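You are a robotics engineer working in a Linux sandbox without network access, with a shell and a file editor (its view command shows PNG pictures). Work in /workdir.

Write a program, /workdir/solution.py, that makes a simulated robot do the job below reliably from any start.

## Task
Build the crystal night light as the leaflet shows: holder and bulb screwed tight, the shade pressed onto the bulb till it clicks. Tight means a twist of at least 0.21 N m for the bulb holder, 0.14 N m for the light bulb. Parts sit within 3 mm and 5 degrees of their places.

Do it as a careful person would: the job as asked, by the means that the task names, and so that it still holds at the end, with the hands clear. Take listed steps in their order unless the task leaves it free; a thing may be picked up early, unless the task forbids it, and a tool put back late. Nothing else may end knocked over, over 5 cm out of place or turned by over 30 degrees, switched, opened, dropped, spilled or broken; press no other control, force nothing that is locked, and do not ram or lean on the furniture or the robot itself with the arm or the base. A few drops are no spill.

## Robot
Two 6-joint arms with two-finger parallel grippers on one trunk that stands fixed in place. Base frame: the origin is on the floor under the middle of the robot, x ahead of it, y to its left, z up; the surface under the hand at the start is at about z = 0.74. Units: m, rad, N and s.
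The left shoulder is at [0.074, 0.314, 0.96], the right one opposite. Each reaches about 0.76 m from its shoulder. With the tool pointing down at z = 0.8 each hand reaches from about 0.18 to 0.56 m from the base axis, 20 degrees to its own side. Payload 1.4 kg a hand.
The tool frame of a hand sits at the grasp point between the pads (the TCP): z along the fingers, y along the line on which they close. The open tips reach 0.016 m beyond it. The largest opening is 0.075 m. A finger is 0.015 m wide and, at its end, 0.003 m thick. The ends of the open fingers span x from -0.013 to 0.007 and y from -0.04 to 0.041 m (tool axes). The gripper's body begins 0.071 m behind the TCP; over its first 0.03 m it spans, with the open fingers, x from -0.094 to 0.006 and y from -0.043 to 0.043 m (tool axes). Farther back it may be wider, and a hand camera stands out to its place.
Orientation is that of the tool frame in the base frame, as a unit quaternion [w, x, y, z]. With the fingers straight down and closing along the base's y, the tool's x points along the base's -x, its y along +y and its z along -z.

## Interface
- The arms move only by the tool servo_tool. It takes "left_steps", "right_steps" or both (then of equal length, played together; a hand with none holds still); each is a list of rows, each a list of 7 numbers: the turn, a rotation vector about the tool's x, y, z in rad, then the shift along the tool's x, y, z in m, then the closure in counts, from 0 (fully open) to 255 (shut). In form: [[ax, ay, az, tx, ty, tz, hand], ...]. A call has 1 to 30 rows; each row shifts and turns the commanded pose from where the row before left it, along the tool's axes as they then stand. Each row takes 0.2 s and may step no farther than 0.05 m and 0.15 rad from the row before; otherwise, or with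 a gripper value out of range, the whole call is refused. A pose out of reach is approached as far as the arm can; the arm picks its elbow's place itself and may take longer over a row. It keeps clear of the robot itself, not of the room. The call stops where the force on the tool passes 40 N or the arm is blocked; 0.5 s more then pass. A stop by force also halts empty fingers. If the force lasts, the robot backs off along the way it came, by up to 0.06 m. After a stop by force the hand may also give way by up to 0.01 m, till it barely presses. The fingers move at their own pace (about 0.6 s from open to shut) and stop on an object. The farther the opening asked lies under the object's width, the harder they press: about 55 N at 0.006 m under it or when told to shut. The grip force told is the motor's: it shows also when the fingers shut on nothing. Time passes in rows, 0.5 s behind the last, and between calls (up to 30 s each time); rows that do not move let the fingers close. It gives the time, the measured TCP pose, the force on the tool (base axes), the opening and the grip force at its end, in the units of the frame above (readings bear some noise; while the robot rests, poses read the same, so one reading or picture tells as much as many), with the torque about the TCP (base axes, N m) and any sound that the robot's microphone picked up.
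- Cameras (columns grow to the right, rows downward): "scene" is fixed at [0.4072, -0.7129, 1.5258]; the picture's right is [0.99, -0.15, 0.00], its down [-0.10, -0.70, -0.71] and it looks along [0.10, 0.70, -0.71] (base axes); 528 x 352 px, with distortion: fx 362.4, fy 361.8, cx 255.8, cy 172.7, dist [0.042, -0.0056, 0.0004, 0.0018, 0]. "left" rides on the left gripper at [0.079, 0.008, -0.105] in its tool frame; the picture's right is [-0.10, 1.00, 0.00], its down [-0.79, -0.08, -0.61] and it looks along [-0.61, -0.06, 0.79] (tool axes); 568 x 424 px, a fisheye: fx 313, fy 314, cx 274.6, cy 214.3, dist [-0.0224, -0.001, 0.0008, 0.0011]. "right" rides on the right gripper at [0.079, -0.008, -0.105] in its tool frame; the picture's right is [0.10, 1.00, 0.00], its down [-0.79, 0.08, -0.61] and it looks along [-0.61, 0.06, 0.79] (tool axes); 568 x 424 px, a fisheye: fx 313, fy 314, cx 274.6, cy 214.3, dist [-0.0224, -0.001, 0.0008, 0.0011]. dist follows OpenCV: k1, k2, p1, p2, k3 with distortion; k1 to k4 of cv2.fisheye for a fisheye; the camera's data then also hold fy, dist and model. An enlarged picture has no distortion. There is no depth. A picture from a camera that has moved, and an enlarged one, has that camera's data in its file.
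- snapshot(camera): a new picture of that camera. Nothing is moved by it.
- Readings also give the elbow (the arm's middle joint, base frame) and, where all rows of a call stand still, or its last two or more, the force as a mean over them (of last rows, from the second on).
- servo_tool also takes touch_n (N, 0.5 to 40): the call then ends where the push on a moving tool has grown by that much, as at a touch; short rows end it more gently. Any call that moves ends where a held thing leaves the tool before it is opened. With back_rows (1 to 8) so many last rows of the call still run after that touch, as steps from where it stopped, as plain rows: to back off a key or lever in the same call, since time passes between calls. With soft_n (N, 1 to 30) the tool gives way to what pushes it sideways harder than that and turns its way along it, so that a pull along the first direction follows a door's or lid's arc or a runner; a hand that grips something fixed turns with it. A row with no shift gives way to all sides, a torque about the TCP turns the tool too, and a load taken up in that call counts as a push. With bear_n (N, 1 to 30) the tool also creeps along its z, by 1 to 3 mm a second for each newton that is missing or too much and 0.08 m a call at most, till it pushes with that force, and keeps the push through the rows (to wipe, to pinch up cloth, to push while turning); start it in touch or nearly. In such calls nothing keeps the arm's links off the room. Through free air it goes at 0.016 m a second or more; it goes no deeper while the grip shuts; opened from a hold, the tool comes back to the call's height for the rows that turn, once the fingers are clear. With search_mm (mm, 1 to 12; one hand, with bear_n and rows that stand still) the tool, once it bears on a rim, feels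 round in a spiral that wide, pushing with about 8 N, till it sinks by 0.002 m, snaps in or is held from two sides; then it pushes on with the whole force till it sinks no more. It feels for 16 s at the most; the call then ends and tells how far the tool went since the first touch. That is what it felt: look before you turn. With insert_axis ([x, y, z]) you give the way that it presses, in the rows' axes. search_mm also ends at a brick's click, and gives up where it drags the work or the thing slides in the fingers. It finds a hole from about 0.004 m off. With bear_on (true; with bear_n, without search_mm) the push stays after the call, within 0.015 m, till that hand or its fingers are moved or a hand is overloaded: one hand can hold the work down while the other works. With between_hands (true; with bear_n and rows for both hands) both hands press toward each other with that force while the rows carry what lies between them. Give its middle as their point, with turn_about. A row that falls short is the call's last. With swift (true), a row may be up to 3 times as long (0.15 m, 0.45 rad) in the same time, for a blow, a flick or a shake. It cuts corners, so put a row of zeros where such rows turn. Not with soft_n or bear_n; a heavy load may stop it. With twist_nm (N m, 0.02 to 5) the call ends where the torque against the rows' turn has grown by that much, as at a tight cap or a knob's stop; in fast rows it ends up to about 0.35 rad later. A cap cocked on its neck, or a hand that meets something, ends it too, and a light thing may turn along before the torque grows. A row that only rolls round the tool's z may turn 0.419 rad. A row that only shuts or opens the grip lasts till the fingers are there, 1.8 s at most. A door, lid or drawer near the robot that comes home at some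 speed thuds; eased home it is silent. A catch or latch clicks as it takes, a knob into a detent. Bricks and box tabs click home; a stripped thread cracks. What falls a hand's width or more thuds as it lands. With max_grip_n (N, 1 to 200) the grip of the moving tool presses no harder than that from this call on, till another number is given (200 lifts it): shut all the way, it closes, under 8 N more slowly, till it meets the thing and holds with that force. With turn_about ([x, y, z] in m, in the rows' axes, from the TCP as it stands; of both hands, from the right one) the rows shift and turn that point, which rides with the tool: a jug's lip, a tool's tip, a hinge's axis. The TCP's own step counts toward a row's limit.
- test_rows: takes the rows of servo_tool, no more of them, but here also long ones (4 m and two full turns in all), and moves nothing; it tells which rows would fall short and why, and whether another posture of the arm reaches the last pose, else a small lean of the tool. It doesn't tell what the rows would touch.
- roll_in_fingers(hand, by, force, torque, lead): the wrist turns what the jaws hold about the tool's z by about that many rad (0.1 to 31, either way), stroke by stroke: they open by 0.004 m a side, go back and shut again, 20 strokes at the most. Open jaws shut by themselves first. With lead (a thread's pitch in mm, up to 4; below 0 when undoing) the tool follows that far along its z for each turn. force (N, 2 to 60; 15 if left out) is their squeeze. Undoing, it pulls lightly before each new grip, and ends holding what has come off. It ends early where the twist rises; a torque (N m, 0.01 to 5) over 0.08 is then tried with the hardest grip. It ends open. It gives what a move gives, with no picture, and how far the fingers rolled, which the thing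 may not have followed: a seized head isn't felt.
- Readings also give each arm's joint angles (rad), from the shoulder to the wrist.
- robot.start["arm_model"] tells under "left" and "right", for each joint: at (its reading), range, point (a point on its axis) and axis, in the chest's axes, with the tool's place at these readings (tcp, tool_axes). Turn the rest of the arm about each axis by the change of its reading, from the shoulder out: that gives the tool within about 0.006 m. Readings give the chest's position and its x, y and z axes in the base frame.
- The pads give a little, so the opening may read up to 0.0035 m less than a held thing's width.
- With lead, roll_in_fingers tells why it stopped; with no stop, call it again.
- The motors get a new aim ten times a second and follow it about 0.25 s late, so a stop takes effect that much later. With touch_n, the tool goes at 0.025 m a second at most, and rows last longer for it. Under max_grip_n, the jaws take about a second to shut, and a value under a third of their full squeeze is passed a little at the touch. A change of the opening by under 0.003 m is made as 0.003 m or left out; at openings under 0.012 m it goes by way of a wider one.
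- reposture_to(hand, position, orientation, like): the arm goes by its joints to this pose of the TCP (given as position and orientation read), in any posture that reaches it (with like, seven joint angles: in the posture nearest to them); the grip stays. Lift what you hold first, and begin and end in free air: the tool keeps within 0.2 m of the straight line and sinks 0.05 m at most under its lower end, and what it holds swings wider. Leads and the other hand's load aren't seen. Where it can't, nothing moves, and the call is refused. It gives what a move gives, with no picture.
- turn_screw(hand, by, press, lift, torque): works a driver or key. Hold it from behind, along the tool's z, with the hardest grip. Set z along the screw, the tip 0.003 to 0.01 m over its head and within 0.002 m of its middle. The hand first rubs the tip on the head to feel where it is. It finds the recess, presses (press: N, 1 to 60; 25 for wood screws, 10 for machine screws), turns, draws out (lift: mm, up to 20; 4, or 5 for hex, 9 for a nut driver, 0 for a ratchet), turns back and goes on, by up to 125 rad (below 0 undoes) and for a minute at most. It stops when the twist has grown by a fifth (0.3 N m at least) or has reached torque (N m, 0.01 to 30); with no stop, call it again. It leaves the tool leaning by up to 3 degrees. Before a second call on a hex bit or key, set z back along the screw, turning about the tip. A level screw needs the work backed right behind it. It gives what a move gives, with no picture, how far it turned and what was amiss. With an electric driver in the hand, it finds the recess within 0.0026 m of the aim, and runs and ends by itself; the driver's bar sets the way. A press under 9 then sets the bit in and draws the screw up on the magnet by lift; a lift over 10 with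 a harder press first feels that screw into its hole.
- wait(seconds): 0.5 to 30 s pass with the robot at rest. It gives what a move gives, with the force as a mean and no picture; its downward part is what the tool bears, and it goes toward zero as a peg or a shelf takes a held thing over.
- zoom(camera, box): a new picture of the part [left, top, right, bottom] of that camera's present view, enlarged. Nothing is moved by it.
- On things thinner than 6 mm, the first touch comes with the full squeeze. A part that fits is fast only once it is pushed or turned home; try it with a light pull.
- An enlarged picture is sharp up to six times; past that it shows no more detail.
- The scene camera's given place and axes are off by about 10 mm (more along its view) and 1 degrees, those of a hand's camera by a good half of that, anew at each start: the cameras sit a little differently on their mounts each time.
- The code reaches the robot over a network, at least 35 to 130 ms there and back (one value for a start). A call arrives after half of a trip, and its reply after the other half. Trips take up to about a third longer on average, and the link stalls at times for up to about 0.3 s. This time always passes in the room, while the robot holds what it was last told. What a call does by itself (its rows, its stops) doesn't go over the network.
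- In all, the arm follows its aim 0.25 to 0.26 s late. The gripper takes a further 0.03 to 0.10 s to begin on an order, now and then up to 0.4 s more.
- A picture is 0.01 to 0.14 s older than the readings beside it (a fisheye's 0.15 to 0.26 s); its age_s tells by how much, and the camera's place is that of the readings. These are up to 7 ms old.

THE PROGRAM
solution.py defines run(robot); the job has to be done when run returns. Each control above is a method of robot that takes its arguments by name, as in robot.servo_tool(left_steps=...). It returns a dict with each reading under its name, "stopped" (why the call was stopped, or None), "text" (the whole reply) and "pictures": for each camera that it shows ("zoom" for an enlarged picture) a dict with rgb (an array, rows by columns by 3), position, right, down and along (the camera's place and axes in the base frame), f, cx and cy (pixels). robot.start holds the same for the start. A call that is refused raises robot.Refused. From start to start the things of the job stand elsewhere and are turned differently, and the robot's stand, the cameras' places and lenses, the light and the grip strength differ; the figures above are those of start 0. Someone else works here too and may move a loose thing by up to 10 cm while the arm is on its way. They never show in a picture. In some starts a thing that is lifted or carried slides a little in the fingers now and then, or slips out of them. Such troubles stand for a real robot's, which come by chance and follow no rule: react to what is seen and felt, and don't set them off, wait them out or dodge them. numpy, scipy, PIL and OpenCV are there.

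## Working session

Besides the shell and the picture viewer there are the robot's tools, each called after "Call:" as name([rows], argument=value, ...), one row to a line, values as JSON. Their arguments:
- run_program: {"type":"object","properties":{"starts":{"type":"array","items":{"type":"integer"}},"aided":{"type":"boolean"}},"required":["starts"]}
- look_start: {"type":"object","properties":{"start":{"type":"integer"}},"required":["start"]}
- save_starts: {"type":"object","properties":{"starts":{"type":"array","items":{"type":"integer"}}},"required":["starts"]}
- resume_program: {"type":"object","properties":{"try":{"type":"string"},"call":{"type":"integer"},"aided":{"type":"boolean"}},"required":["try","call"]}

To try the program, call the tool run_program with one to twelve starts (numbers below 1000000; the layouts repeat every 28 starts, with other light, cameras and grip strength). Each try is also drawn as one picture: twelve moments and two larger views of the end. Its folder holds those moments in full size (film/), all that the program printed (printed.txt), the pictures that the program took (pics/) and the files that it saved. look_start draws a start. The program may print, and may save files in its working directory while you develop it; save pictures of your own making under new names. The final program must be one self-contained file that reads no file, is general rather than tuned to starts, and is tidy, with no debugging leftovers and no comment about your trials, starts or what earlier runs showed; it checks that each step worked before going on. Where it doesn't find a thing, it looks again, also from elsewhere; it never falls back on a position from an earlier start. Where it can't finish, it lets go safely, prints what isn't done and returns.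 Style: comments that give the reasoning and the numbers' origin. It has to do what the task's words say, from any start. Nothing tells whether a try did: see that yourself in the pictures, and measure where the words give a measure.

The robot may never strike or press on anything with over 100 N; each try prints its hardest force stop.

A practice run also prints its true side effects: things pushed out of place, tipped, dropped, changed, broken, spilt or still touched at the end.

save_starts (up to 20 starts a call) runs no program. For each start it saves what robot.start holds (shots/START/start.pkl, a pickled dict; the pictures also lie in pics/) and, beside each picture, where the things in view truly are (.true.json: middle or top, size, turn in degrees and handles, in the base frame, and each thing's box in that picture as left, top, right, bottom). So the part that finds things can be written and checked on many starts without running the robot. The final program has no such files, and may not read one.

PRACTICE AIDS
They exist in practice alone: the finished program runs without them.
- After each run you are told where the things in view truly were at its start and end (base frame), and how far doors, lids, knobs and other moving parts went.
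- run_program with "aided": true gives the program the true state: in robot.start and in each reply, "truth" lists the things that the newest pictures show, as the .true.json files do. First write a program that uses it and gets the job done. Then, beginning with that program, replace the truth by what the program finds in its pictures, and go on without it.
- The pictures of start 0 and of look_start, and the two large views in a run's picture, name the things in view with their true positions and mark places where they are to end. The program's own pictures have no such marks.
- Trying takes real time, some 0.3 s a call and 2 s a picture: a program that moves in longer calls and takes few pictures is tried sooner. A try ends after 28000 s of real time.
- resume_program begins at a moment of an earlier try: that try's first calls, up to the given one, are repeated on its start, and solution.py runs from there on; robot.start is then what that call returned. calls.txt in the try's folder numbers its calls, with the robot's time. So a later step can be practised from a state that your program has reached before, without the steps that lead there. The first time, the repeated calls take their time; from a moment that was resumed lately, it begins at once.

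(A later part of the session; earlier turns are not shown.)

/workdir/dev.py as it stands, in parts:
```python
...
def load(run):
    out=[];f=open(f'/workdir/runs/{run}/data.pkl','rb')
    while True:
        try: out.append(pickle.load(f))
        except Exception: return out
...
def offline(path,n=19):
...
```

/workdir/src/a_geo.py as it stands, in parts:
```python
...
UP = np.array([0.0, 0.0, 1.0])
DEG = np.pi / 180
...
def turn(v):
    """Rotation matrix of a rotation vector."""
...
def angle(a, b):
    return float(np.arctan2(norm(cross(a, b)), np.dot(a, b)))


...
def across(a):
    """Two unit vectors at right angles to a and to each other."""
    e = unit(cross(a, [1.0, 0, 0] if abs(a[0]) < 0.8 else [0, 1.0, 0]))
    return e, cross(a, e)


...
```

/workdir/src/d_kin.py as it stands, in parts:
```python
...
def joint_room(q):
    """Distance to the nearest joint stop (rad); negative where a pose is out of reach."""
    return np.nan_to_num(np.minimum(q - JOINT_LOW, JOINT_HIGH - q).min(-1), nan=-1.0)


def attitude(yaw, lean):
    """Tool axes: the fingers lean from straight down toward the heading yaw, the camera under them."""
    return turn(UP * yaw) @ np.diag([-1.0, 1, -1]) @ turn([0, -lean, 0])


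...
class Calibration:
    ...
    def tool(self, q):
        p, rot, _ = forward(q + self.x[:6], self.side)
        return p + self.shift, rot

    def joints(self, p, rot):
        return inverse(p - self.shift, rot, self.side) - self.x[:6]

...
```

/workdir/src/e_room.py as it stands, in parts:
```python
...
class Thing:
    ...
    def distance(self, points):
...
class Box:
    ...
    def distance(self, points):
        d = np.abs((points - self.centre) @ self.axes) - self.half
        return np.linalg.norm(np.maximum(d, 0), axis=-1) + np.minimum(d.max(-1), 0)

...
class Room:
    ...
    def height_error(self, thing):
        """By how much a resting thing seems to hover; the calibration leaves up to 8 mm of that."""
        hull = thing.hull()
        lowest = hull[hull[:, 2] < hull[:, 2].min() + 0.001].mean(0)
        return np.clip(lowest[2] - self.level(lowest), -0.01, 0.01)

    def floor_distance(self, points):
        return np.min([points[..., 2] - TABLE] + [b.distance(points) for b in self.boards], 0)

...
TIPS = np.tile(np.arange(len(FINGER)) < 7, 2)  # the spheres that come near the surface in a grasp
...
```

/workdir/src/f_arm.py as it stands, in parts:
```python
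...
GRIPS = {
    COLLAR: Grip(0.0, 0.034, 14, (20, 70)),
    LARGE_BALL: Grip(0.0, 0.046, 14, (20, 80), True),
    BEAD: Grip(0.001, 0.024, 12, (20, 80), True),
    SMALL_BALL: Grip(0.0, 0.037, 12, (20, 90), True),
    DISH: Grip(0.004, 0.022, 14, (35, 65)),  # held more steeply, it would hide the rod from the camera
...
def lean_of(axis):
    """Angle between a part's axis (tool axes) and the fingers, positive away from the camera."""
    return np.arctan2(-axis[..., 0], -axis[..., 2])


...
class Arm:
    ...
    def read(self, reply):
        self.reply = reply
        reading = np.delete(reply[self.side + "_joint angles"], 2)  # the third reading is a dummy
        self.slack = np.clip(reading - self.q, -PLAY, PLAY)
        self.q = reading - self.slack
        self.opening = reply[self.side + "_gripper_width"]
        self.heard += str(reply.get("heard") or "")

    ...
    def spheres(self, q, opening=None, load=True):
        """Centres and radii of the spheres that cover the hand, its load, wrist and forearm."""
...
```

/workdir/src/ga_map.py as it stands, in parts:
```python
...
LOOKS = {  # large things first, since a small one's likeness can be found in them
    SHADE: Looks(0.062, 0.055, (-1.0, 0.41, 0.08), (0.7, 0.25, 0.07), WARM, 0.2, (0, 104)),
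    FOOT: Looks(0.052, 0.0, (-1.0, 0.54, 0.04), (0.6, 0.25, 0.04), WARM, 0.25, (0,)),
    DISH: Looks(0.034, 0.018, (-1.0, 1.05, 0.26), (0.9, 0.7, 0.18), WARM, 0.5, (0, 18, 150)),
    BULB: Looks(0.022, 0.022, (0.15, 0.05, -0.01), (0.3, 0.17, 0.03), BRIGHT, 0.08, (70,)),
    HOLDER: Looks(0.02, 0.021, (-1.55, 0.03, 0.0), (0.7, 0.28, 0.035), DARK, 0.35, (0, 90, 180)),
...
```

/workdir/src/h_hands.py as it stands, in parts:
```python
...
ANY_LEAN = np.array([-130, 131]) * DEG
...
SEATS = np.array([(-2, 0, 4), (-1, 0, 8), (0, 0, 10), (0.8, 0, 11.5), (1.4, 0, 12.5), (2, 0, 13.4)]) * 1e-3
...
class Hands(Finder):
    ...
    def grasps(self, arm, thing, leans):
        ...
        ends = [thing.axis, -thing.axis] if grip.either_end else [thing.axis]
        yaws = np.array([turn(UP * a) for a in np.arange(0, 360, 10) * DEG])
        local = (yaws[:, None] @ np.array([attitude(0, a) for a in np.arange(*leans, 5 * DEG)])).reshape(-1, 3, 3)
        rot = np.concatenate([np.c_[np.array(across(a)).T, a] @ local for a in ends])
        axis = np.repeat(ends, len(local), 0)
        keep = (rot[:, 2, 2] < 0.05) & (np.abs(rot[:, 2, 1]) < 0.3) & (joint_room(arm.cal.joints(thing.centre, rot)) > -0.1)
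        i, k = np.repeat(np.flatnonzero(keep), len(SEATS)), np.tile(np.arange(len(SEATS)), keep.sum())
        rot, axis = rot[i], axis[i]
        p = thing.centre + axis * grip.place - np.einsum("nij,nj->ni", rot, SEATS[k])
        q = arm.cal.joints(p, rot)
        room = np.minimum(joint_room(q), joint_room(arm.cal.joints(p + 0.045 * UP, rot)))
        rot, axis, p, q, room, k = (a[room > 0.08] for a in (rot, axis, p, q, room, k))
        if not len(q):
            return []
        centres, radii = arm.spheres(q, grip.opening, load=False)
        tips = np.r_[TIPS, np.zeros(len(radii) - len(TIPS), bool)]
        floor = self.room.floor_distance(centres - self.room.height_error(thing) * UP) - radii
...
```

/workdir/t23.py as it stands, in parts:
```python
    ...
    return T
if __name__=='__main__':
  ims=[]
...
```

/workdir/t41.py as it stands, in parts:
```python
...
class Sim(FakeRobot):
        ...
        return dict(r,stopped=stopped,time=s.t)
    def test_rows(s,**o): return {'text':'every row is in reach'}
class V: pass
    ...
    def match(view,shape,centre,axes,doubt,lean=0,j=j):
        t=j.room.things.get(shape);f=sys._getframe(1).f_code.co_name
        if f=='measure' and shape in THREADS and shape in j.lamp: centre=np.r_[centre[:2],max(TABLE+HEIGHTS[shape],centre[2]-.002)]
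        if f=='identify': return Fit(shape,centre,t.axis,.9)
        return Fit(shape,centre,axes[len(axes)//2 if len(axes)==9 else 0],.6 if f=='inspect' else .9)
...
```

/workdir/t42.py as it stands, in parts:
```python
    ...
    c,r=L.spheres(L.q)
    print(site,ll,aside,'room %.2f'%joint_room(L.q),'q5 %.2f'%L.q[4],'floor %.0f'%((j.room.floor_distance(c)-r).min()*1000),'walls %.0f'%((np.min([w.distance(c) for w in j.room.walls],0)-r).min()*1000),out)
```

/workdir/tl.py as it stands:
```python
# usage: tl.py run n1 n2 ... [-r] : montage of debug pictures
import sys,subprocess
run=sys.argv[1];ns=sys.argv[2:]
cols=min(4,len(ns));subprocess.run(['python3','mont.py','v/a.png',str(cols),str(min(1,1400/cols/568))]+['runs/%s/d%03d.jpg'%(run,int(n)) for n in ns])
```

```bash
cd /workdir && sed -n '/^def offline/,/^def /p' dev.py | head -20; cat t23.py | head -12; cat > t70.py <<'E'
from dev import *
import sys
def setup(run,step,upto):
    j=offline('%s/state%d'%(run,step));SH={s.name:s for s in LOOKS}
    for e in load(run):
        if e[0]<=upto and e[0]>upto-int(sys.argv[5] if len(sys.argv)>5 else 1) and e[4] and e[1] in('inspect','measure'):
            n,c,a,s=e[4][0];t=j.room.things[SH[n]];t.centre=np.array(c);t.axis=np.array(a)
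    return j,SH
def diag(j,arm,thing,leans):
    shape,grip=thing.shape,GRIPS[thing.shape]
    ends=[thing.axis,-thing.axis] if grip.either_end else [thing.axis]
    yaws=np.array([turn(UP*a) for a in np.arange(0,360,10)*DEG])
    local=(yaws[:,None]@np.array([attitude(0,a) for a in np.arange(*leans,5*DEG)])).reshape(-1,3,3)
    rot=np.concatenate([np.c_[np.array(across(a)).T,a]@local for a in ends]);axis=np.repeat(ends,len(local),0)
    keep=(rot[:,2,2]<.05)&(np.abs(rot[:,2,1])<.3)&(joint_room(arm.cal.joints(thing.centre,rot))>-.1)
    i,k=np.repeat(np.flatnonzero(keep),len(SEATS)),np.tile(np.arange(len(SEATS)),keep.sum());rot,axis=rot[i],axis[i]
    p=thing.centre+axis*grip.place-np.einsum("nij,nj->ni",rot,SEATS[k]);q=arm.cal.joints(p,rot)
    room=np.minimum(joint_room(q),joint_room(arm.cal.joints(p+.045*UP,rot)));n0=len(q)
    rot,axis,p,q,room,k=(a[room>.08] for a in (rot,axis,p,q,room,k))
    print(arm.side,'cands',n0,'in reach',len(q),'herr %.1f'%(1000*j.room.height_error(thing)))
    if not len(q): return
    centres,radii=arm.spheres(q,grip.opening,load=False);tips=np.r_[TIPS,np.zeros(len(radii)-len(TIPS),bool)]
    floor=j.room.floor_distance(centres-j.room.height_error(thing)*UP)-radii;others=j.room.distance(centres,[shape])-radii;itself=(thing.distance(centres)-radii).min(1)
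    low,near,far=floor[:,tips].min(1),others[:,tips].min(1),np.minimum(floor,others)[:,~tips].min(1)
    m=np.array([low-.0008,near-.001,far-.004,itself-.001])*1000;print('  pass each',(m>0).sum(1))
    for n in np.argsort(-m.min(0))[:4]: print('  ',m[:,n].round(1),'seat',k[n],'lean %d'%(lean_of(rot[n].T@axis[n])/DEG),'tilt %d'%(angle(rot[n][:,2],-UP)/DEG),'room %.2f'%room[n])
if __name__=='__main__':
    j,SH=setup(sys.argv[1],int(sys.argv[2]),int(sys.argv[3]));t=j.room.things[SH[sys.argv[4]]]
    print(t.centre,t.axis,[(b.centre.round(3)) for b in j.room.boards])
    for a in (j.left,j.right): diag(j,a,t,ANY_LEAN)
E
python3 t70.py 043_start113 1 57 "bronze collar"; awk '/STEP 7/{f=1} f' runs/043_start146/log.txt | cut -c1-150 | head -8;  awk '/STEP 7/{f=1} f' runs/043_start142/log.txt | cut -c1-150 | head -50
```

```text
def offline(path,n=19):
    j=Job(FakeRobot(n));robot=j.robot
    class U(pickle.Unpickler):
        def persistent_load(u,k): return robot if k=='robot' else SH.get(k)
        def find_class(u,m,k): return globals()[k] if k in globals() and 'numpy' not in m else super().find_class(m,k)
    j.__dict__.update(U(open('/workdir/runs/'+path+'.pkl','rb')).load())
    j.say=lambda *w:print(*w)
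    return j
from dev import *
import json
def truth(n):
    T={}
    for f in glob.glob('/workdir/shots/%d/**/*.true.json'%n,recursive=True):
        d=json.load(open(f))
        for t in (d if isinstance(d,list) else d['things']): T[t['name']]=t
    return T
if __name__=='__main__':
  ims=[]
  for n in range(20):
    T=truth(n);k=280;im=np.full((int(.8*k),int(1.25*k),3),235,np.uint8)
[0.32 0.24 0.75] [-0.   -0.01  1.  ] [array([ 0.42, -0.31,  0.74]), array([0.46, 0.23, 0.74])]
left cands 4470 in reach 3748 herr 8.0
  pass each [   0 3748 1954 3748]
   [-2.2 56.9 -1.5  6.1] seat 5 lean 29 tilt 30 room 0.26
   [-2.6 54.4 10.4  6.1] seat 5 lean 24 tilt 25 room 0.35
   [-2.7 55.9  2.7  6.1] seat 5 lean 24 tilt 25 room 0.36
   [-2.7 55.5  4.7  6.1] seat 5 lean 24 tilt 25 room 0.35
right cands 1104 in reach 964 herr 8.0
  pass each [  0 964 223 964]
   [-3.4 57.5 -2.5  6. ] seat 3 lean 49 tilt 50 room 0.83
   [-3.6 50.3 11.2  6. ] seat 3 lean 39 tilt 40 room 1.02
   [-3.6 52.7 11.2  6. ] seat 3 lean 39 tilt 40 room 0.99
   [-3.6 49.  11.2  6. ] seat 3 lean 39 tilt 40 room 1.03
472 ##### STEP 7 call 398 cpu 95
481 #137 holder 0.86/1.00 inspect [ 7.4 -0.5 -0. ] 91.02 5.667
481   margin 0.2091 [0.86, 0.66] 91.02
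481 TROUBLE there is no way to take the bulb holder
486 #139 holder 0.86/1.00 inspect [ 8.9  0.1 -0.6] 90.98 0.04688
486   margin 0.2323 [0.86, 0.63] 90.98
486 TROUBLE there is no way to take the bulb holder
492 #141 holder 0.86/1.00 inspect [ 8.8 -0.3  0.8] 90.95 0.02357
402 ##### STEP 7 call 352 cpu 72
410 #116 pshade 0.61/1.00 new [ 504.3 -167.1  794.1] 1.608 1.441 0.8758 0.6
413 #118 holder 0.86/1.00 inspect [-1.8 -0.1  3.4] 89.92 0.318
413   margin 0.2553 [0.86, 0.6] 89.92
413 === grasp bulb holder right  1.444 (85, np.int64(0)) 11.18
413    TRUTH holder [ 396 -114  763] t90 y-58;
416 #119 holder 0.88/1.00 measure [-2.2 -1.4  1.2] 0.442
418 #120 holder 0.88/1.00 measure [ 2.   1.6 -0.4] 0.5714
420 #121 holder 0.88/1.00 measure [-1.3 -1.   0.1] 0.3133
423 at grasp 0.8061 3 [0.7 0.5 0.7]
425 gripped 0.0293 13.2
  STOP stopped in row 5 (right hand): the held thing left the tool; the commanded pose is now the measured one
427 TROUBLE the bulb holder is not where it was
432 LOCATE bulb holder
434 #122 pshade 0.59/1.00 new [ 504.4 -166.3  794.1] 1.536 1.468 0.8519 0.6
434 #123 holder 0.81/1.00 new [ 422.4 -141.2  764.2] 90.07 1.667 0.7794 0.56
434    TRUTH holder [ 421 -143  763] t90 y122;
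437 #125 pshade 0.59/1.00 new [ 504.4 -166.5  794.3] 1.433 1.743 0.8505 0.6
440 #127 holder 0.83/1.00 inspect [-0.9  0.   1.3] 89.94 0.1694
440   margin 0.2322 [0.83, 0.59] 89.94
446 #129 pshade 0.49/1.00 inspect [5.7 2.4 3. ] 1.454 0.1544
446 TROUBLE the small lampshade is not where it was
450 #131 holder 0.83/1.00 inspect [-0.6  0.  -0.2] 89.94 0.03427
450   margin 0.2456 [0.83, 0.59] 89.94
450 TROUBLE there is no way to take the bulb holder
457 #133 holder 0.84/1.00 inspect [0.3 1.  0.1] 89.9 0.05309
457   margin 0.2518 [0.84, 0.58] 89.9
457 TROUBLE there is no way to take the bulb holder
462 #135 holder 0.83/1.00 inspect [2.  1.5 1.4] 89.69 0.2388
462   margin 0.2297 [0.83, 0.6] 89.69
462 TROUBLE there is no way to take the bulb holder
468 #137 holder 0.82/1.00 inspect [ 2.   1.5 -1.5] 89.79 0.1382
468   margin 0.2347 [0.82, 0.59] 89.79
468 TROUBLE there is no way to take the bulb holder
474 #139 holder 0.83/1.00 inspect [0.3 0.5 0.3] 89.77 0.1003
474   margin 0.2467 [0.83, 0.59] 89.77
474 TROUBLE there is no way to take the bulb holder
479 END ['t foot', 'collar', 'l ball', 's bead', 'l ball', 'p dish', 'sleeve'] cpu 87
```

```bash
cd /workdir && python3 t70.py 043_start146 7 137 "bulb holder"; python3 t70.py 043_start142 7 127 "bulb holder"; grep -n "no way to take the drip" -B8 runs/043_start149/log.txt | cut -c1-130; awk '/STEP 2/{f=1} f' runs/043_start141/log.txt | cut -c1-150 | head -48
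```

```text
[ 0.29 -0.35  0.76] [ 1.   -0.03 -0.02] [array([ 0.32, -0.18,  0.74]), array([0.37, 0.34, 0.74])]
left cands 0 in reach 0 herr 0.8
right cands 360 in reach 288 herr 0.8
  pass each [255 288   0 288]
   [ 7.2 25.8 -0.5  6. ] seat 5 lean 99 tilt 13 room 0.64
   [ 6.2 26.  -1.4  6. ] seat 4 lean 99 tilt 13 room 0.64
   [ 5.1 26.2 -2.5  6. ] seat 3 lean 99 tilt 13 room 0.64
   [ 7.4 24.  -3.3  6. ] seat 5 lean 94 tilt 10 room 0.74
[ 0.42 -0.14  0.77] [0.86 0.51 0.  ] [array([ 0.38, -0.22,  0.74]), array([0.4 , 0.3 , 0.74])]
left cands 84 in reach 48 herr 2.5
  pass each [40 10 32 48]
   [7.  2.  9.7 6. ] seat 5 lean -95 tilt 11 room 0.36
   [ 6.4  2.  11.1  6. ] seat 5 lean -100 tilt 14 room 0.38
   [ 5.9  2.  12.1  5.8] seat 5 lean -105 tilt 18 room 0.38
   [6.1 1.3 9.  6.1] seat 4 lean -95 tilt 11 room 0.37
right cands 234 in reach 211 herr 2.5
  pass each [187   1  17 211]
   [6.2 0.2 7.6 5.8] seat 5 lean 129 tilt 41 room 0.66
   [ 5.1 -0.1  7.3  5.7] seat 4 lean 129 tilt 41 room 0.67
   [ 6.3 -0.2  4.5  5.9] seat 5 lean 124 tilt 36 room 0.76
   [ 4.  -0.4  7.   5.6] seat 3 lean 129 tilt 41 room 0.67
160-302 #98 l ball 0.93/0.91 hold [ 0.  0. -0.] 3.058 [0.4 0.1 5.8] 23.68 -2.61
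161-308   pivot 24 [ 0.5 -0.  -6.3] 0.0356
162-310   seat [ 0.9 -0.4 -0.5] 0.0356
163-313    TRUTH t foot [357 -94 838] t0 y-58; l ball [357 -93 846] t0 y-8;
164-313 #99 l ball 0.72/0.95 on lamp [0.6 0.7 9. ]
165-313 ##### STEP 5 call 285 cpu 58
166-318 #101 p dish 0.55/1.00 inspect [-0.3  2.6  6.4] 12.31 4.645
167-318   margin 0.1661 [0.55, 0.72] 169.6
168:318 TROUBLE there is no way to take the drip dish
161 ##### STEP 2 call 136 cpu 40
165 #58 l ball 0.27/1.00 new [494.4 136.5 738.6] 3.84 -30.47 0.4418 0.7073
169 #60 l ball 0.61/1.00 inspect [-4.4  4.7  2.5] 3.489 5.128
169   margin 0.1018 36
172 #61 l ball 0.69/1.00 inspect [-2.3  2.1  3.5] 4.744 31.82
172   margin 0.3987 36
172 === grasp large crystal ball left shift 0.2774 (5, np.int64(0)) 40.99
172    TRUTH l ball [372  -6 763] t35 y33;
176 #62 l ball 0.79/1.00 measure [-4.6  2.   2.6] 0.2095
178 #63 l ball 0.82/1.00 measure [-0.9  1.5  1.5] 0.7678
179 #64 l ball 0.82/1.00 measure [0.1 0.1 0.4] 0.9396
182 at grasp 0.4249 2 [ 0.3 -0.4  0.3]
184 gripped 0.0444 11
185 #65 l ball 0.86/0.96 hold [ 0.3  0.2 -1.2] 0.8382 [-2.3  0.2  2.1] 4.177 -0.4101
190 #66 l ball 0.81/0.97 hold [-0.1 -0.1  0.2] 0.5715 [-2.4  0.1  2.3] 4.351 -0.1281
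203 #67 l ball 0.24/1.00 new [489.2 139.5 746.6] 4.959 -22.59 0.467 0.7073
206 #69 l ball 0.64/1.00 inspect [-25.7  -1.5   0.1] 13.79 14.31
206   margin 0.2621 18
206 === grasp large crystal ball left shift 0.2623 (0, np.int64(0)) 18
206    TRUTH l ball [291  64 763] t85 y100;
212 #70 l ball 0.04/0.79 measure [ 9.2 13.2 13.9] 5.597
212 TROUBLE the large crystal ball is not where it was
212 === drag left [ 382.1 -106.   743.5] [380.  -80.  743.5] 0.07 64 1.652 0
218 #71 t foot 0.78/0.75 measure [ 6.4 -9.3 -3.8] 0.3173
222 #72 rod 0.97/1.00 shaft [ 6.7 -5.4 92.7]
225   rod gripped 0.009
227   dragged [-8.1 -3.2 -7.6] [6.5 2.6 0. ]
227    TRUTH t foot [367 -86 838] t0 y130;
228   dragged [-6.8 -0.2 -8.9] [12.   2.8  0. ]
228    TRUTH t foot [368 -85 838] t0 y130;
  HEARD thud
235 #73 t foot 0.82/0.69 measure [-2.5  2.2  1.5] 0.265
235    TRUTH t foot [368 -84 838] t0 y130;
235 LOCATE large crystal ball
240 #76 l ball 0.06/1.00 comb [383.6  87.4 737. ]
240 #77 l ball 0.22/1.00 comb [227.5  87.6 790.8]
240 #78 l ball 0.40/0.85 comb [362.7 -19.  815.1]
240 #79 l ball 0.15/1.00 comb [329.2 149.4 781.5]
240 #80 l ball 0.17/0.78 comb [228.8 -51.8 784.4]
240 #81 l ball 0.17/0.77 comb [234.3 184.5 750.7]
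245 #82 l ball 0.17/0.74 new [488.8 136.7 751.7] 1.047 -16.97 0.4402 0.56
277 #94 l ball 0.91/0.07 comb [358.2 -48.6 724. ]
277 #95 l ball 0.02/0.49 comb [426.   -3.7 765.1]
280 #97 l ball 0.18/1.00 comb [449.4 101.9 786. ]
280 #98 l ball 0.02/0.80 comb [425.   -5.1 766.5]
302 TROUBLE the large crystal ball can't be found
302 LOCATE large crystal ball
309 #109 l ball 0.06/1.00 comb [380.2  95.4 772.6]
```

```bash
cd /workdir && python3 tl.py 043_start141 60 61 64 65 66 69 && sed -n '/def inspect(/,$p' src/ga_map.py | head -110
```

```text
    def inspect(self, arm, thing):
        """Looks at a part till it is plain which way its axis points, and which end is which."""
        shape, looks = thing.shape, []

        def margin(axis):
            """By how much the fits with that axis beat the others, over all looks."""
            total = 0
            for fits in looks:
                along = np.array([f.axis @ axis for f in fits])
                same = (np.abs(along) if GRIPS[shape].either_end else along) > np.cos(20 * DEG)
                scores = np.array([f.score for f in fits])
                total += max(scores[same], default=scores.min()) - max(scores[~same], default=0.45)
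            return total

        for view, fit in self.sightings(arm, thing):
            looks.append([fit, self.match(view, shape, fit.centre, [-fit.axis], 0.004)])
            thing.axis = max(chain(*looks), key=lambda f: margin(f.axis) + 0.01 * f.score).axis
            self.say("  margin", margin(thing.axis), [round(f.score, 2) for f in looks[-1]], angle(thing.axis, UP) / DEG)
            if margin(thing.axis) > 0.08:
                break
        if GRIPS[shape].either_end and thing.axis[2] < 0:
            thing.axis = -thing.axis
        if angle(thing.axis, UP) < 4 * DEG:  # as near as it can be told, it stands flat
            thing.axis = UP
```

View /workdir/v/a.png

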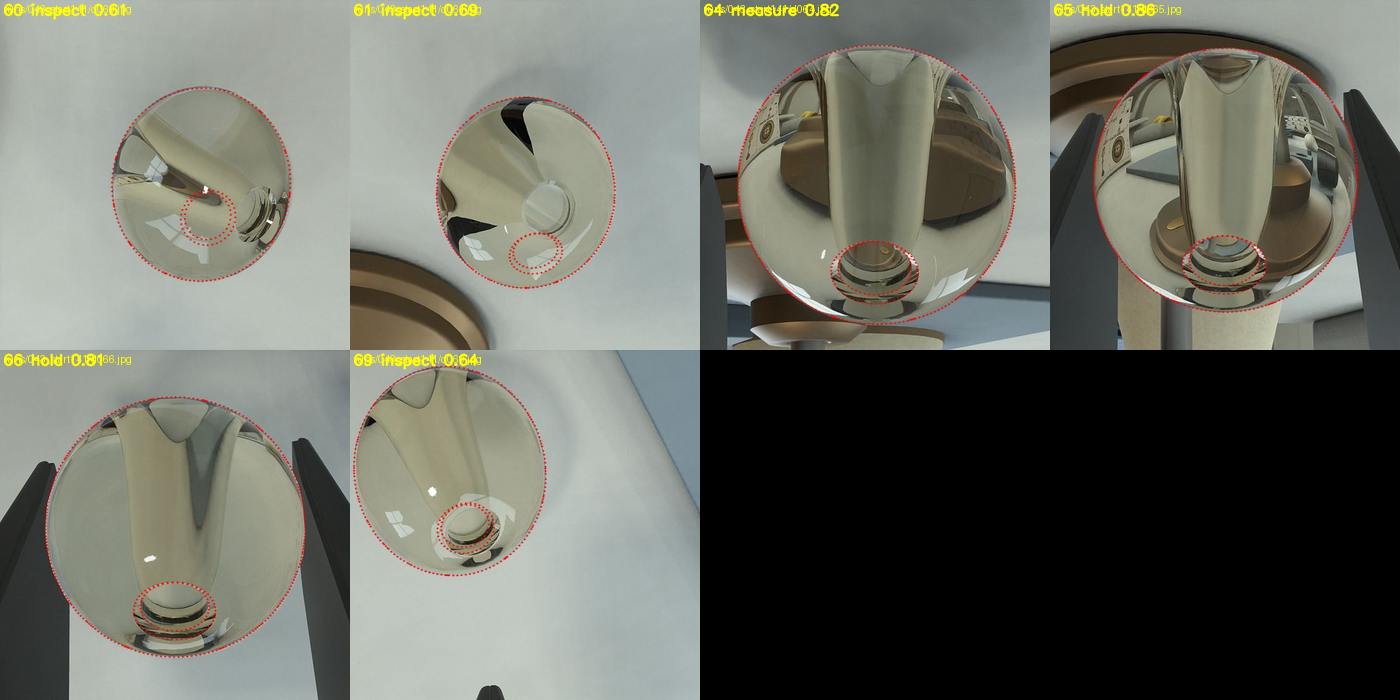

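```bash
cd /workdir && cat > t71.py <<'E'
from dev import *
import sys
run=sys.argv[1];j=offline(run+'/state%s'%sys.argv[4]);np.set_printoptions(precision=1,suppress=True,linewidth=200)
for m in pickle.load(open('runs/%s/moves.pkl'%run,'rb')):
    if float(sys.argv[2])<=m['t']<=float(sys.argv[3]):
        a=getattr(j,m['side']);p,R=a.cal.tool(m['q']);pc,Rc=a.cal.tool(m['c'])
        print('%.1f'%m['t'],m['side'][0],m['n'],'p',p*1000,'c-p',(pc-p)*1000,'z',R[:,2]/DEG,'F',np.array(m['F']),m['held'])
E
python3 t71.py 043_start141 189 202 2; sed -n '/def sightings/,/def inspect(/p' src/ga_map.py; grep -n "BALL" src/b_shapes.py | head -4; grep -n "def glass_ball" -A6 src/b_shapes.py;  grep -n "def ball" -A6 src/b_shapes.py; python3 - <<'E'
from dev import *
for e in load('043_start141'):
    if e[0] in (64,65,66,69,70): print(e[0],(e[4][0][1]*1000).round(1),(e[4][0][2]/DEG).round(1))
E
```

```text
189.7 l 7 p [361.1  82.5 793.4] c-p [ 2.7  2.7 -4.5] z [  4.2  -2.3 -57.1] F [-1.5  0.2 -1.2] True
192.0 l 3 p [360.3  82.5 767.7] c-p [-5.   3.7 -9.6] z [  4.1  -2.2 -57.1] F [-0.2 -0.2 -1.3] True
193.3 l 3 p [361.3  81.7 766.8] c-p [ -6.    4.5 -13.5] z [  4.4  -2.5 -57.1] F [ 0.5 -0.7  5.5] True
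194.5 l 2 p [361.1  82.1 765.4] c-p [ -6.3   4.5 -15.7] z [  4.7  -2.7 -57. ] F [ 0.7 -0.6 10.4] True
197.1 l 9 p [361.3  82.  766.6] c-p [-0.2  0.1 -1.2] z [  4.9  -3.  -57. ] F [-0.2  0.1 -0.4] True
198.3 l 2 p [361.   82.2 766.6] c-p [ 1.1 -0.9  1.1] z [  4.9  -2.9 -57. ] F [-2.2  1.2 -1.2] True
199.2 l 0 p [361.1  82.2 767.6] c-p [ 1.  -0.8  0.1] z [  4.7  -2.8 -57. ] F [-1.8  0.2  0.8] False
200.8 l 3 p [362.8  80.8 814.8] c-p [ 2.8 -2.2  7.8] z [  5.2  -3.1 -57. ] F [ 0.5  0.9 -0.4] False
    def sightings(self, arm, thing):
        """Looks at a part from near, from up to seven sides; gives each picture with the part's fit in it."""
        seen = 0
        for _ in self.close_looks(arm, thing, FROM_ABOVE):
            view = self.close_up(arm, thing.shape, thing.centre, 0.016)
            fit = self.identify(view, thing.shape, thing.centre, 0.016, 5)
            self.show(view, [fit], "inspect", (fit.centre - thing.centre) * 1000, angle(fit.axis, UP) / DEG, angle(fit.axis, thing.axis) / DEG)
            if fit.score > 0.5:
                thing.centre, seen = fit.centre, seen + 1
                yield view, fit
            if not seen:
                raise Lost(thing.shape)
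            if seen == 7:
                return

    def inspect_ball(self, arm, ball):
        """Looks at a ball till one direction for its bore beats all that are 20 degrees or more from it."""
        axes, total = np.array(tilted(np.arange(0, 91, 2), 2)), 0
        for view, fit in self.sightings(arm, ball):
            total = total + bore_scores(view, fit, axes)
            ball.axis = axes[total.argmax()]
            self.say("  margin", total.max() - total[np.abs(axes @ ball.axis) < np.cos(20 * DEG)].max(), angle(ball.axis, UP) / DEG)
            if total.max() - total[np.abs(axes @ ball.axis) < np.cos(20 * DEG)].max() > 0.15:
                break
        if angle(ball.axis, UP) < 9 * DEG:  # so near to upright it would sink onto its flat
            ball.axis = UP

    def inspect(self, arm, thing):
111:LARGE_BALL = Shape("large crystal ball", ball(23, 21))
113:SMALL_BALL = Shape("small crystal ball", ball(18.5, 16.5))
132:STACK = [COLLAR, LARGE_BALL, BEAD, SMALL_BALL, DISH, SLEEVE]  # in the leaflet's order
133:BALLS = (LARGE_BALL, SMALL_BALL)
105:def ball(radius, half):
106-    a = np.arcsin(half / radius)
107-    return bored(arc(radius, 0, -a, a, 17))
108-
109-
110-COLLAR = Shape("bronze collar", bored([(17, -6, 1), (17, 2, 0.7), (12, 6)]))
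111-LARGE_BALL = Shape("large crystal ball", ball(23, 21))
64 [368.7   0.1 768.8] [-12.   31.1  46.6]
65 [362.5   5.9 806.3] [-11.   31.2  46.8]
66 [362.8  81.4 790.7] [-0.4 -0.2 57.3]
69 [345.6  75.3 764.7] [13.4  2.5 55.6]
70 [354.8  88.5 778.6] [13.3  0.3 55.7]
```

```bash
cd /workdir/runs/043_start141 && ls | head -5; ls | grep -v "^d[0-9]" | head -20; awk '$0~/ (19[7-9]|20[0-9]|21[0-3])\.[0-9]/' calls.txt | cut -c1-110 | head -30; ls film | head -20
```

```text
calls.txt
d000.jpg
d001.jpg
d002.jpg
d003.jpg
calls.txt
data.pkl
film
film.png
log.txt
moves.pkl
pics
printed.txt
solution.py
state0.pkl
state1.pkl
state2.pkl
168 197.1 s servo_tool
169 198.3 s servo_tool
170 199.2 s servo_tool
171 200.8 s servo_tool
172 200.9 s test_rows
173 203.3 s servo_tool
174 203.3 s snapshot
175 203.6 s zoom
176 203.9 s test_rows
177 205.9 s servo_tool
178 206.0 s zoom
179 209.6 s test_rows
180 211.9 s servo_tool
181 212.0 s test_rows
182 212.1 s zoom
183 212.6 s test_rows
184 213.8 s servo_tool
00_0s.png
01_21s.png
02_59s.png
03_88s.png
04_114s.png
05_163s.png
06_203s.png
07_287s.png
08_357s.png
09_442s.png
10_613s.png
11_647s.png
```

```bash
cd /workdir && ls runs/043_start141/pics | sed -n '1,3p;$p'; ls runs/043_start141/pics | wc -l; python3 - <<'E'
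from dev import *
import cv2
E={e[0]:e for e in load('043_start141')}
print([(k,E[k][1]) for k in range(66,72)])
for k in (67,68,69,70): print(k,(E[k][3]['eye']*1000).round(),E[k][3]['axes'][:,2].round(2),E[k][3]['f'])
a=cv2.imread('runs/043_start141/film/06_203s.png');print(a.shape)
ims=[cv2.resize(a,(640,int(640*a.shape[0]/a.shape[1])))]+[cv2.imread('runs/043_start141/d%03d.jpg'%k) for k in (68,70)]
h=ims[0].shape[0];ims=[cv2.resize(i,(int(i.shape[1]*h/i.shape[0]),h)) for i in ims];cv2.imwrite('v/a.png',np.hstack(ims))
E
```

```text
000_left.json
000_left.png
000_right.json
731_right.png
544
[(66, 'hold'), (67, 'new'), (68, 'scan'), (69, 'inspect'), (70, 'measure'), (71, 'measure')]
67 [ 256.  228. 1094.] [ 0.51 -0.58 -0.64] [1497.4 1497.4]
68 [ 256.  228. 1094.] [ 0.51 -0.58 -0.63] [313. 314.]
69 [295. 135. 944.] [ 0.56 -0.47 -0.68] [1194.9 1194.9]
70 [305.  81. 940.] [ 0.35 -0.01 -0.94] [1310.7 1310.7]
(400, 640, 3)
```

View /workdir/v/a.png

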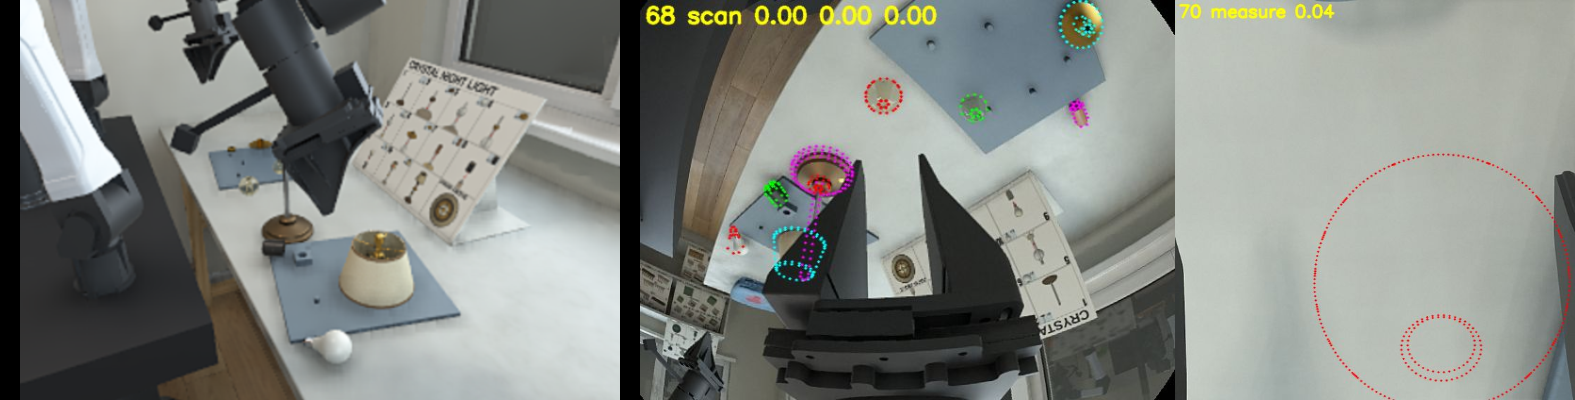

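```bash
cd /workdir && cat > t72.py <<'E'
import re,sys,glob,numpy as np
for d in sys.argv[1:]:
  for run in sorted(glob.glob('runs/'+d)):
    L=open(run+'/log.txt').read().split('##### STEP 9')[-1].split('\n');o=[];last=None
    for i,l in enumerate(L):
        m=re.match(r'\d+ #(\d+) pshade ([\d.]+)/\S+ shade \[(.*?)\] \[(.*?)\]',l)
        if m and 'TRUTH' in L[i+1]:
            T=[np.array(x.split(),float) for x in re.findall(r'\[(.*?)\]',L[i+1])]
            if len(T)<2: continue
            t=T[1]-T[0]-[0,0,26];v=np.array(m[3].split(),float)
            if t[2]<5: o.append('(%.1f,%.1f,%.1f|%d,%d,%d t%s)'%(*v,*t,re.findall(r't(\d+) y',L[i+1])[1]))
        if '  press' in l: last=l.split()[2]
        elif last: o.append('P'+last[:4]+('!' if 'snap' in L[i-1] else '')) if 'HEARD' not in l else 0;last=last if 'HEARD' in l else None
        if 'TROUBLE' in l or 'SET AS' in l or 'retake' in l: o.append('\n   '+l[:50].split(' ',1)[1])
    print(run[5:],*o)
E
python3 t72.py '043_start1[25][4678]' '043_start14[49]'
```

```text
043_start124 
   TROUBLE the small lampshade is not where it wa (0.8,0.2,1.3|0,0,1 t0) P15.5! (-4.7,6.6,1.3|0,0,0 t0)
043_start127 (0.9,2.0,1.3|0,1,1 t0) (1.1,2.3,0.9|0,1,1 t0) (0.8,1.2,1.0|0,1,1 t0) P18! (-5.6,13.2,1.7|0,0,0 t0)
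043_start128 (1.1,1.4,2.6|0,0,2 t2) (1.7,2.4,2.0|1,0,2 t1) (2.5,1.6,1.8|0,0,2 t1) (2.6,2.5,2.4|0,0,2 t2) 
   TROUBLE the shade has not clicked (1.2,0.7,1.8|1,1,1 t0) (4.9,5.0,2.5|1,1,1 t2) (1.3,1.0,1.5|0,0,1 t1) P15.1! (-2.9,5.0,1.5|0,0,0 t0)
043_start154 (1.8,0.5,1.2|0,1,1 t0) (2.5,0.5,1.3|1,0,1 t0) (3.0,0.8,1.3|1,1,1 t0) (4.2,1.7,1.5|0,0,2 t1) 
   TROUBLE the shade has not clicked (3.1,1.9,1.4|1,0,2 t1) (2.6,1.1,1.4|1,0,1 t0) (4.9,1.7,1.7|1,0,1 t1) (2.7,0.7,1.3|1,0,1 t0) 
   TROUBLE the shade has not clicked 
   SET ASIDE small lampshade (1.0,0.9,1.6|0,1,1 t0) (0.8,4.7,2.0|0,3,2 t1) (0.0,2.8,1.6|0,2,1 t0) (1.3,4.3,2.1|0,0,1 t1) 
   TROUBLE the shade has not clicked (2.1,0.2,1.3|1,0,1 t1) (2.9,0.3,1.4|1,0,1 t0) (2.9,0.4,1.4|1,0,1 t1) (4.1,0.0,1.5|1,0,2 t1) 
   TROUBLE the shade has not clicked 
   SET ASIDE small lampshade (2.4,1.4,1.6|1,0,1 t0) (2.3,0.8,1.4|0,0,1 t0) (4.0,1.5,1.7|1,0,2 t1) (2.6,1.2,1.5|0,0,1 t1) 
   TROUBLE the shade has not clicked (0.8,0.5,1.4|1,0,1 t1) P13.6! (-2.8,3.9,0.0|0,0,0 t0)
043_start156 (0.8,0.7,2.5|0,0,2 t2) P15.5! (-3.1,9.1,1.5|0,0,0 t0)
043_start157 (0.8,0.8,1.4|0,0,2 t1) P18.4! (-3.1,9.4,1.4|0,0,0 t0)
043_start144 (1.0,1.5,1.5|1,0,2 t1) (2.3,1.2,1.7|1,1,2 t1) (1.9,0.6,1.4|1,1,1 t0) (2.4,0.8,2.1|0,0,2 t1) 
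   TROUBLE the shade has not clicked (2.2,1.6,1.0|1,0,2 t1) (2.2,0.3,0.8|1,0,1 t0) (2.3,2.0,0.3|1,0,2 t1) (1.0,0.2,0.4|0,1,1 t0) P17.3! (0.4,10.4,1.8|0,0,0 t0)
043_start149 (2.2,0.7,1.0|1,0,1 t0) (3.6,0.2,1.2|1,0,1 t1) (5.3,2.2,1.5|1,1,1 t1) (4.3,1.3,0.9|1,0,2 t1) 
   TROUBLE the shade has not clicked (3.0,1.3,2.1|1,1,2 t1) (3.9,1.2,2.0|1,0,2 t1) (5.5,0.9,2.2|1,0,1 t1) (3.3,0.9,1.3|3,1,0 t4) 
   TROUBLE the shade has not clicked 
   SET ASIDE small lampshade 
   TROUBLE the right arm has no clear way (3.6,1.5,1.4|1,0,2 t1) (5.0,2.7,1.5|1,0,1 t1) (4.2,0.7,1.3|1,0,1 t1) (4.2,1.0,1.3|1,0,2 t1) 
   TROUBLE the shade has not clicked 
   SET ASIDE small lampshade 
   TROUBLE the small lampshade is not where it w (1.0,2.1,0.9|0,1,1 t0) (0.7,1.1,0.9|1,1,1 t0) P16! (-3.8,12.8,1.9|0,0,0 t0)
```

```bash
cd /workdir && awk '/STEP 9/{f=1} f' runs/043_start149/log.txt | grep -v "hold\|measure" | sed -n 6,34p | cut -c1-140;  awk '/STEP 9/{f=1} f' runs/043_start149/log.txt | grep "hold" | head -9 | cut -c1-140; python3 t71.py 043_start149 $(awk '/STEP 9/{f=1} f&&/  step/{print $1-6, $1+6; exit}' runs/043_start149/log.txt) 9
```

```text
895 at grasp 1.597 8 [-0.9 -1.  -1.4]
896 gripped 0.0139 29.9
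903 #190 candle 0.83/1.00 candle [-0.4  0.7  2.6] [-0.6  3.2]
909 #191 candle 0.79/0.97 candle [-0.4  1.3  0.5] [0.  1.2]
911 #193 pshade 0.78/1.00 shade [ 0.8 -0.3 61.8] [-3.4 -0.5]
911    TRUTH t bulb [ 352 -100  980] t0 y152; pshade [ 352 -100 1067] t4 y-113;
915 #195 pshade 0.75/1.00 shade [ 0.4 -0.3 32.6] [ 1.4 -0.6]
915    TRUTH t bulb [ 352 -100  980] t0 y152; pshade [ 352 -100 1038] t1 y-113;
919 #197 pshade 0.80/1.00 shade [ 0.2 -1.6 10.8] [ 0.7 -0.4]
919    TRUTH t bulb [ 352 -100  980] t0 y152; pshade [ 352 -101 1016] t1 y-113;
922   step 0.7642
927   sunk [ 0.9 -1.4  3.1]
927 #199 pshade 0.80/1.00 shade [2.2 0.7 1. ] [ 0.9 -1.1]
927    TRUTH t bulb [ 353 -100  980] t0 y152; pshade [ 354 -100 1007] t0 y-114;
938   step 2.024
943   sunk [ 4.1 -0.2  4.6]
943 #201 pshade 0.83/1.00 shade [3.6 0.2 1.2] [ 1.  -0.8]
943    TRUTH t bulb [ 354 -100  980] t1 y152; pshade [ 355 -100 1007] t1 y-113;
948   step 0.6342
953   sunk [5.8 1.4 5.3]
953 #203 pshade 0.80/1.00 shade [5.3 2.2 1.5] [ 1.4 -0.6]
953    TRUTH t bulb [355 -99 981] t1 y152; pshade [ 356  -98 1008] t1 y-113;
965   step 1.852
969   sunk [ 5.3 -0.1  4.8]
969 #205 pshade 0.73/1.00 shade [4.3 1.3 0.9] [ 1.7 -0.7]
969    TRUTH t bulb [ 355 -100  980] t1 y152; pshade [ 356 -100 1008] t1 y-114;
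975 TROUBLE the shade has not clicked
983 #207 candle 0.76/1.00 candle [-0.5 -2.   1.3] [0.4 1.3]
985 #208 candle 0.78/0.95 candle [ 0.  -0.1 -0.5] [0.6 1. ]
898 #189 pshade 0.80/0.85 hold [ 1.3 -0.8 -0.1] 1.433 [25.9 -0.8 38.4] 48.66 0.885
911 #192 pshade 0.78/0.84 hold [1.1 0.6 4.3] 4.587 [26.9 -0.2 42.7] 44.15 0.03209
915 #194 pshade 0.81/0.83 hold [ 0.  -0.   0.2] 0.2683 [27.  -0.2 43. ] 44.41 -0.01252
919 #196 pshade 0.82/0.83 hold [0.1 0.  0.5] 0.3521 [27.  -0.2 43.5] 44.73 -0.1597
927 #198 pshade 0.83/0.84 hold [ 0.   0.7 -0.2] 1.074 [27.1  0.6 43.3] 44.9 -1.22
943 #200 pshade 0.83/0.83 hold [ 0.3  0.  -0.3] 0.7188 [27.4  0.6 43. ] 45.62 -1.214
953 #202 pshade 0.80/0.82 hold [ 0.6  0.6 -0.8] 1.657 [28.   1.2 42.2] 47.05 -2.049
969 #204 pshade 0.83/0.82 hold [ 0.7  0.3 -0.8] 1.368 [28.7  1.5 41.4] 48.35 -2.491
975 #206 pshade 0.83/0.84 hold [-0.  -0.8 -0.2] 1.018 [28.7  0.7 41.1] 48.03 -1.525
916.9 r 2 p [ 344.8  -97.  1068.1] c-p [-0.4  1.5  6.4] z [ 38.3 -10.5 -41.3] F [1.5 1.7 1.7] True
918.1 r 2 p [ 343.6  -95.9 1070.7] c-p [0.1 0.4 7.6] z [ 38.8 -10.4 -40.8] F [ 1.8 -0.2  0.3] True
919.2 r 2 p [ 344.7  -97.8 1071.8] c-p [ 2.6 -5.4  7.3] z [ 38.9 -10.5 -40.7] F [1.  1.4 0.8] True
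921.1 r 2 p [ 343.8  -99.9 1068.9] c-p [-1.4 -1.   2.7] z [ 38.8 -11.1 -40.7] F [1.  1.8 1.2] True
922.2 r 2 p [ 342.9  -97.4 1069.1] c-p [ 1.1  1.8 10.7] z [ 38.9 -10.9 -40.6] F [ 1.6  0.2 -0.8] True
924.2 r 6 p [ 344.5  -95.7 1063.1] c-p [ 2.5  2.8 -5.1] z [ 38.5 -11.4 -40.9] F [-1.5 -1.7  0.5] True
925.5 r 3 p [ 344.9  -96.1 1061.5] c-p [ 3.1  4.4 -8.8] z [ 38.4 -11.8 -40.8] F [-1.3 -1.7  2.9] True
926.7 r 2 p [ 345.8  -96.2 1060.6] c-p [  2.8   5.3 -11.7] z [ 38.4 -12.1 -40.7] F [-2.7 -1.9  4.4] True
```

```bash
cd /workdir && for s in 128 144 149 127; do grep -B9 "has not gone onto" runs/043_start$s/log.txt | grep -v "thread" | cut -c1-125 | tail -7; done; for s in 124 149 154 127; do grep -B3 "is not where it was" runs/043_start$s/log.txt | cut -c1-125 | grep -v "===\|^--"; done
```

```text
405 #124 sleeve 0.81/0.86 hold [ 0.   0.1 -0.1] 0.03641 [3.8 0.4 8.6] 84.3 0.03926
405 #125 rod 0.86/1.00 rod [-0.6 -4.2  1.4] [ 0.6 -0.2]
408   step 0.009 0.5882 2 [ 0.3 -0.2  9.1]
413   down [ 1.1 -3.1  8. ]
413    TRUTH t foot [376 -25 838] t0 y62; sleeve [376 -31 954] t3 y76;
413 #126 sleeve 0.70/0.86 hold [-0.2 -0.1 -0.5] 3.217 [3.6 0.3 8.1] 87.5 0.3591
416 TROUBLE the candle sleeve has not gone onto the rod
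365   step 0.012 0.9184 0 [-0.2 -0.4 14.4]
365 #112 sleeve 0.83/0.89 hold [ 0.  0. -0.] 0.04291 [7.4 0.  9.4] 72.26 0.2495
365 #113 rod 0.75/1.00 rod [-0.1 -0.5  0.3] [-0.1  0.4]
369   step 0.009 0.311 3 [ 0.6 -0.4  7.8]
373   down [ 3.2 -6.   9.1]
373    TRUTH t foot [347  10 838] t0 y76; sleeve [350   5 953] t12 y-50;
375 TROUBLE the candle sleeve has not gone onto the rod
416   step 0.012 0.6172 3 [-0.6  0.1 10.6]
416 #131 sleeve 0.84/0.88 hold [-0.1  0.   0.2] 0.1972 [6.6 0.1 9.8] 68.14 0.2875
416 #132 rod 0.67/1.00 rod [ 1.8 -3.5 -0.3] [ 1.1 -0. ]
418   step 0.009 0.8166 1 [0.6 0.2 8.2]
421   down [ 4.6 -5.2 10.2]
421    TRUTH t foot [357 -94 838] t0 y-58; sleeve [ 362 -102  955] t3 y112;
424 TROUBLE the candle sleeve has not gone onto the rod
263   step 0.012 0.6647 1 [ 0.8 -1.1 13. ]
263 #83 s bead 0.87/0.90 hold [-0.  0.  0.] 0.01661 [-0.3  0.1  9.9] 58.79 -0.2061
263 #84 rod 0.74/1.00 rod [ 1.  -0.8 -0.5] [ 1.1 -1. ]
266   step 0.009 0.5771 2 [ 0.4 -0.2  7.4]
269   down [ 3.7 -3.8  7.8]
269    TRUTH t foot [398 -52 839] t1 y63; s bead [400 -55 940] t12 y-180;
271 TROUBLE the brass bead has not gone onto the rod
921 at grasp 0.6188 0 [0.4 0.8 0.3]
923 gripped 0.0139 27.5
  STOP stopped in row 5 (right hand): the held thing left the tool; the commanded pose is now the measured one
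925 TROUBLE the small lampshade is not where it was
92   dragged [-6.5 -0.9  3.7] [12.6 10.2  0. ]
92    TRUTH t foot [333 -98 838] t0 y-76;
102 #45 t foot 0.30/0.71 measure [21.2 -7.3 18.7] 6.561
102 TROUBLE the night light foot is not where it was
337 at grasp 0.587 2 [-0.4 -0.4 -0.5]
339 gripped 0.0211 13.7
  STOP stopped in row 5 (left hand): the held thing left the tool; the commanded pose is now the measured one
341 TROUBLE the drip dish is not where it was
1184 #248 candle 0.83/1.00 candle [-0.8 -3.2  1. ] [-0.6  3.5]
  STOP stopped in row 4 (right hand): the held thing left the tool; the commanded pose is now the measured one
  HEARD thud
1186 TROUBLE the small lampshade is not where it was
131 at grasp 0.6549 2 [ 0.8  0.4 -0. ]
133 gripped 0.0324 14.2
  STOP stopped in row 4 (left hand): the held thing left the tool; the commanded pose is now the measured one
134 TROUBLE the bronze collar is not where it was
143    TRUTH collar [295 358 751] t20 y-9;
148 #53 collar 0.41/1.00 measure [  8.6 -13.7  -5.2] 35.2
148 TROUBLE the bronze collar is not where it was
172    TRUTH l ball [554 227 769] t0 y-175;
176 #58 l ball 0.09/0.94 measure [-10.8   4.   17.8] 5.4
176 TROUBLE the large crystal ball is not where it was
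```

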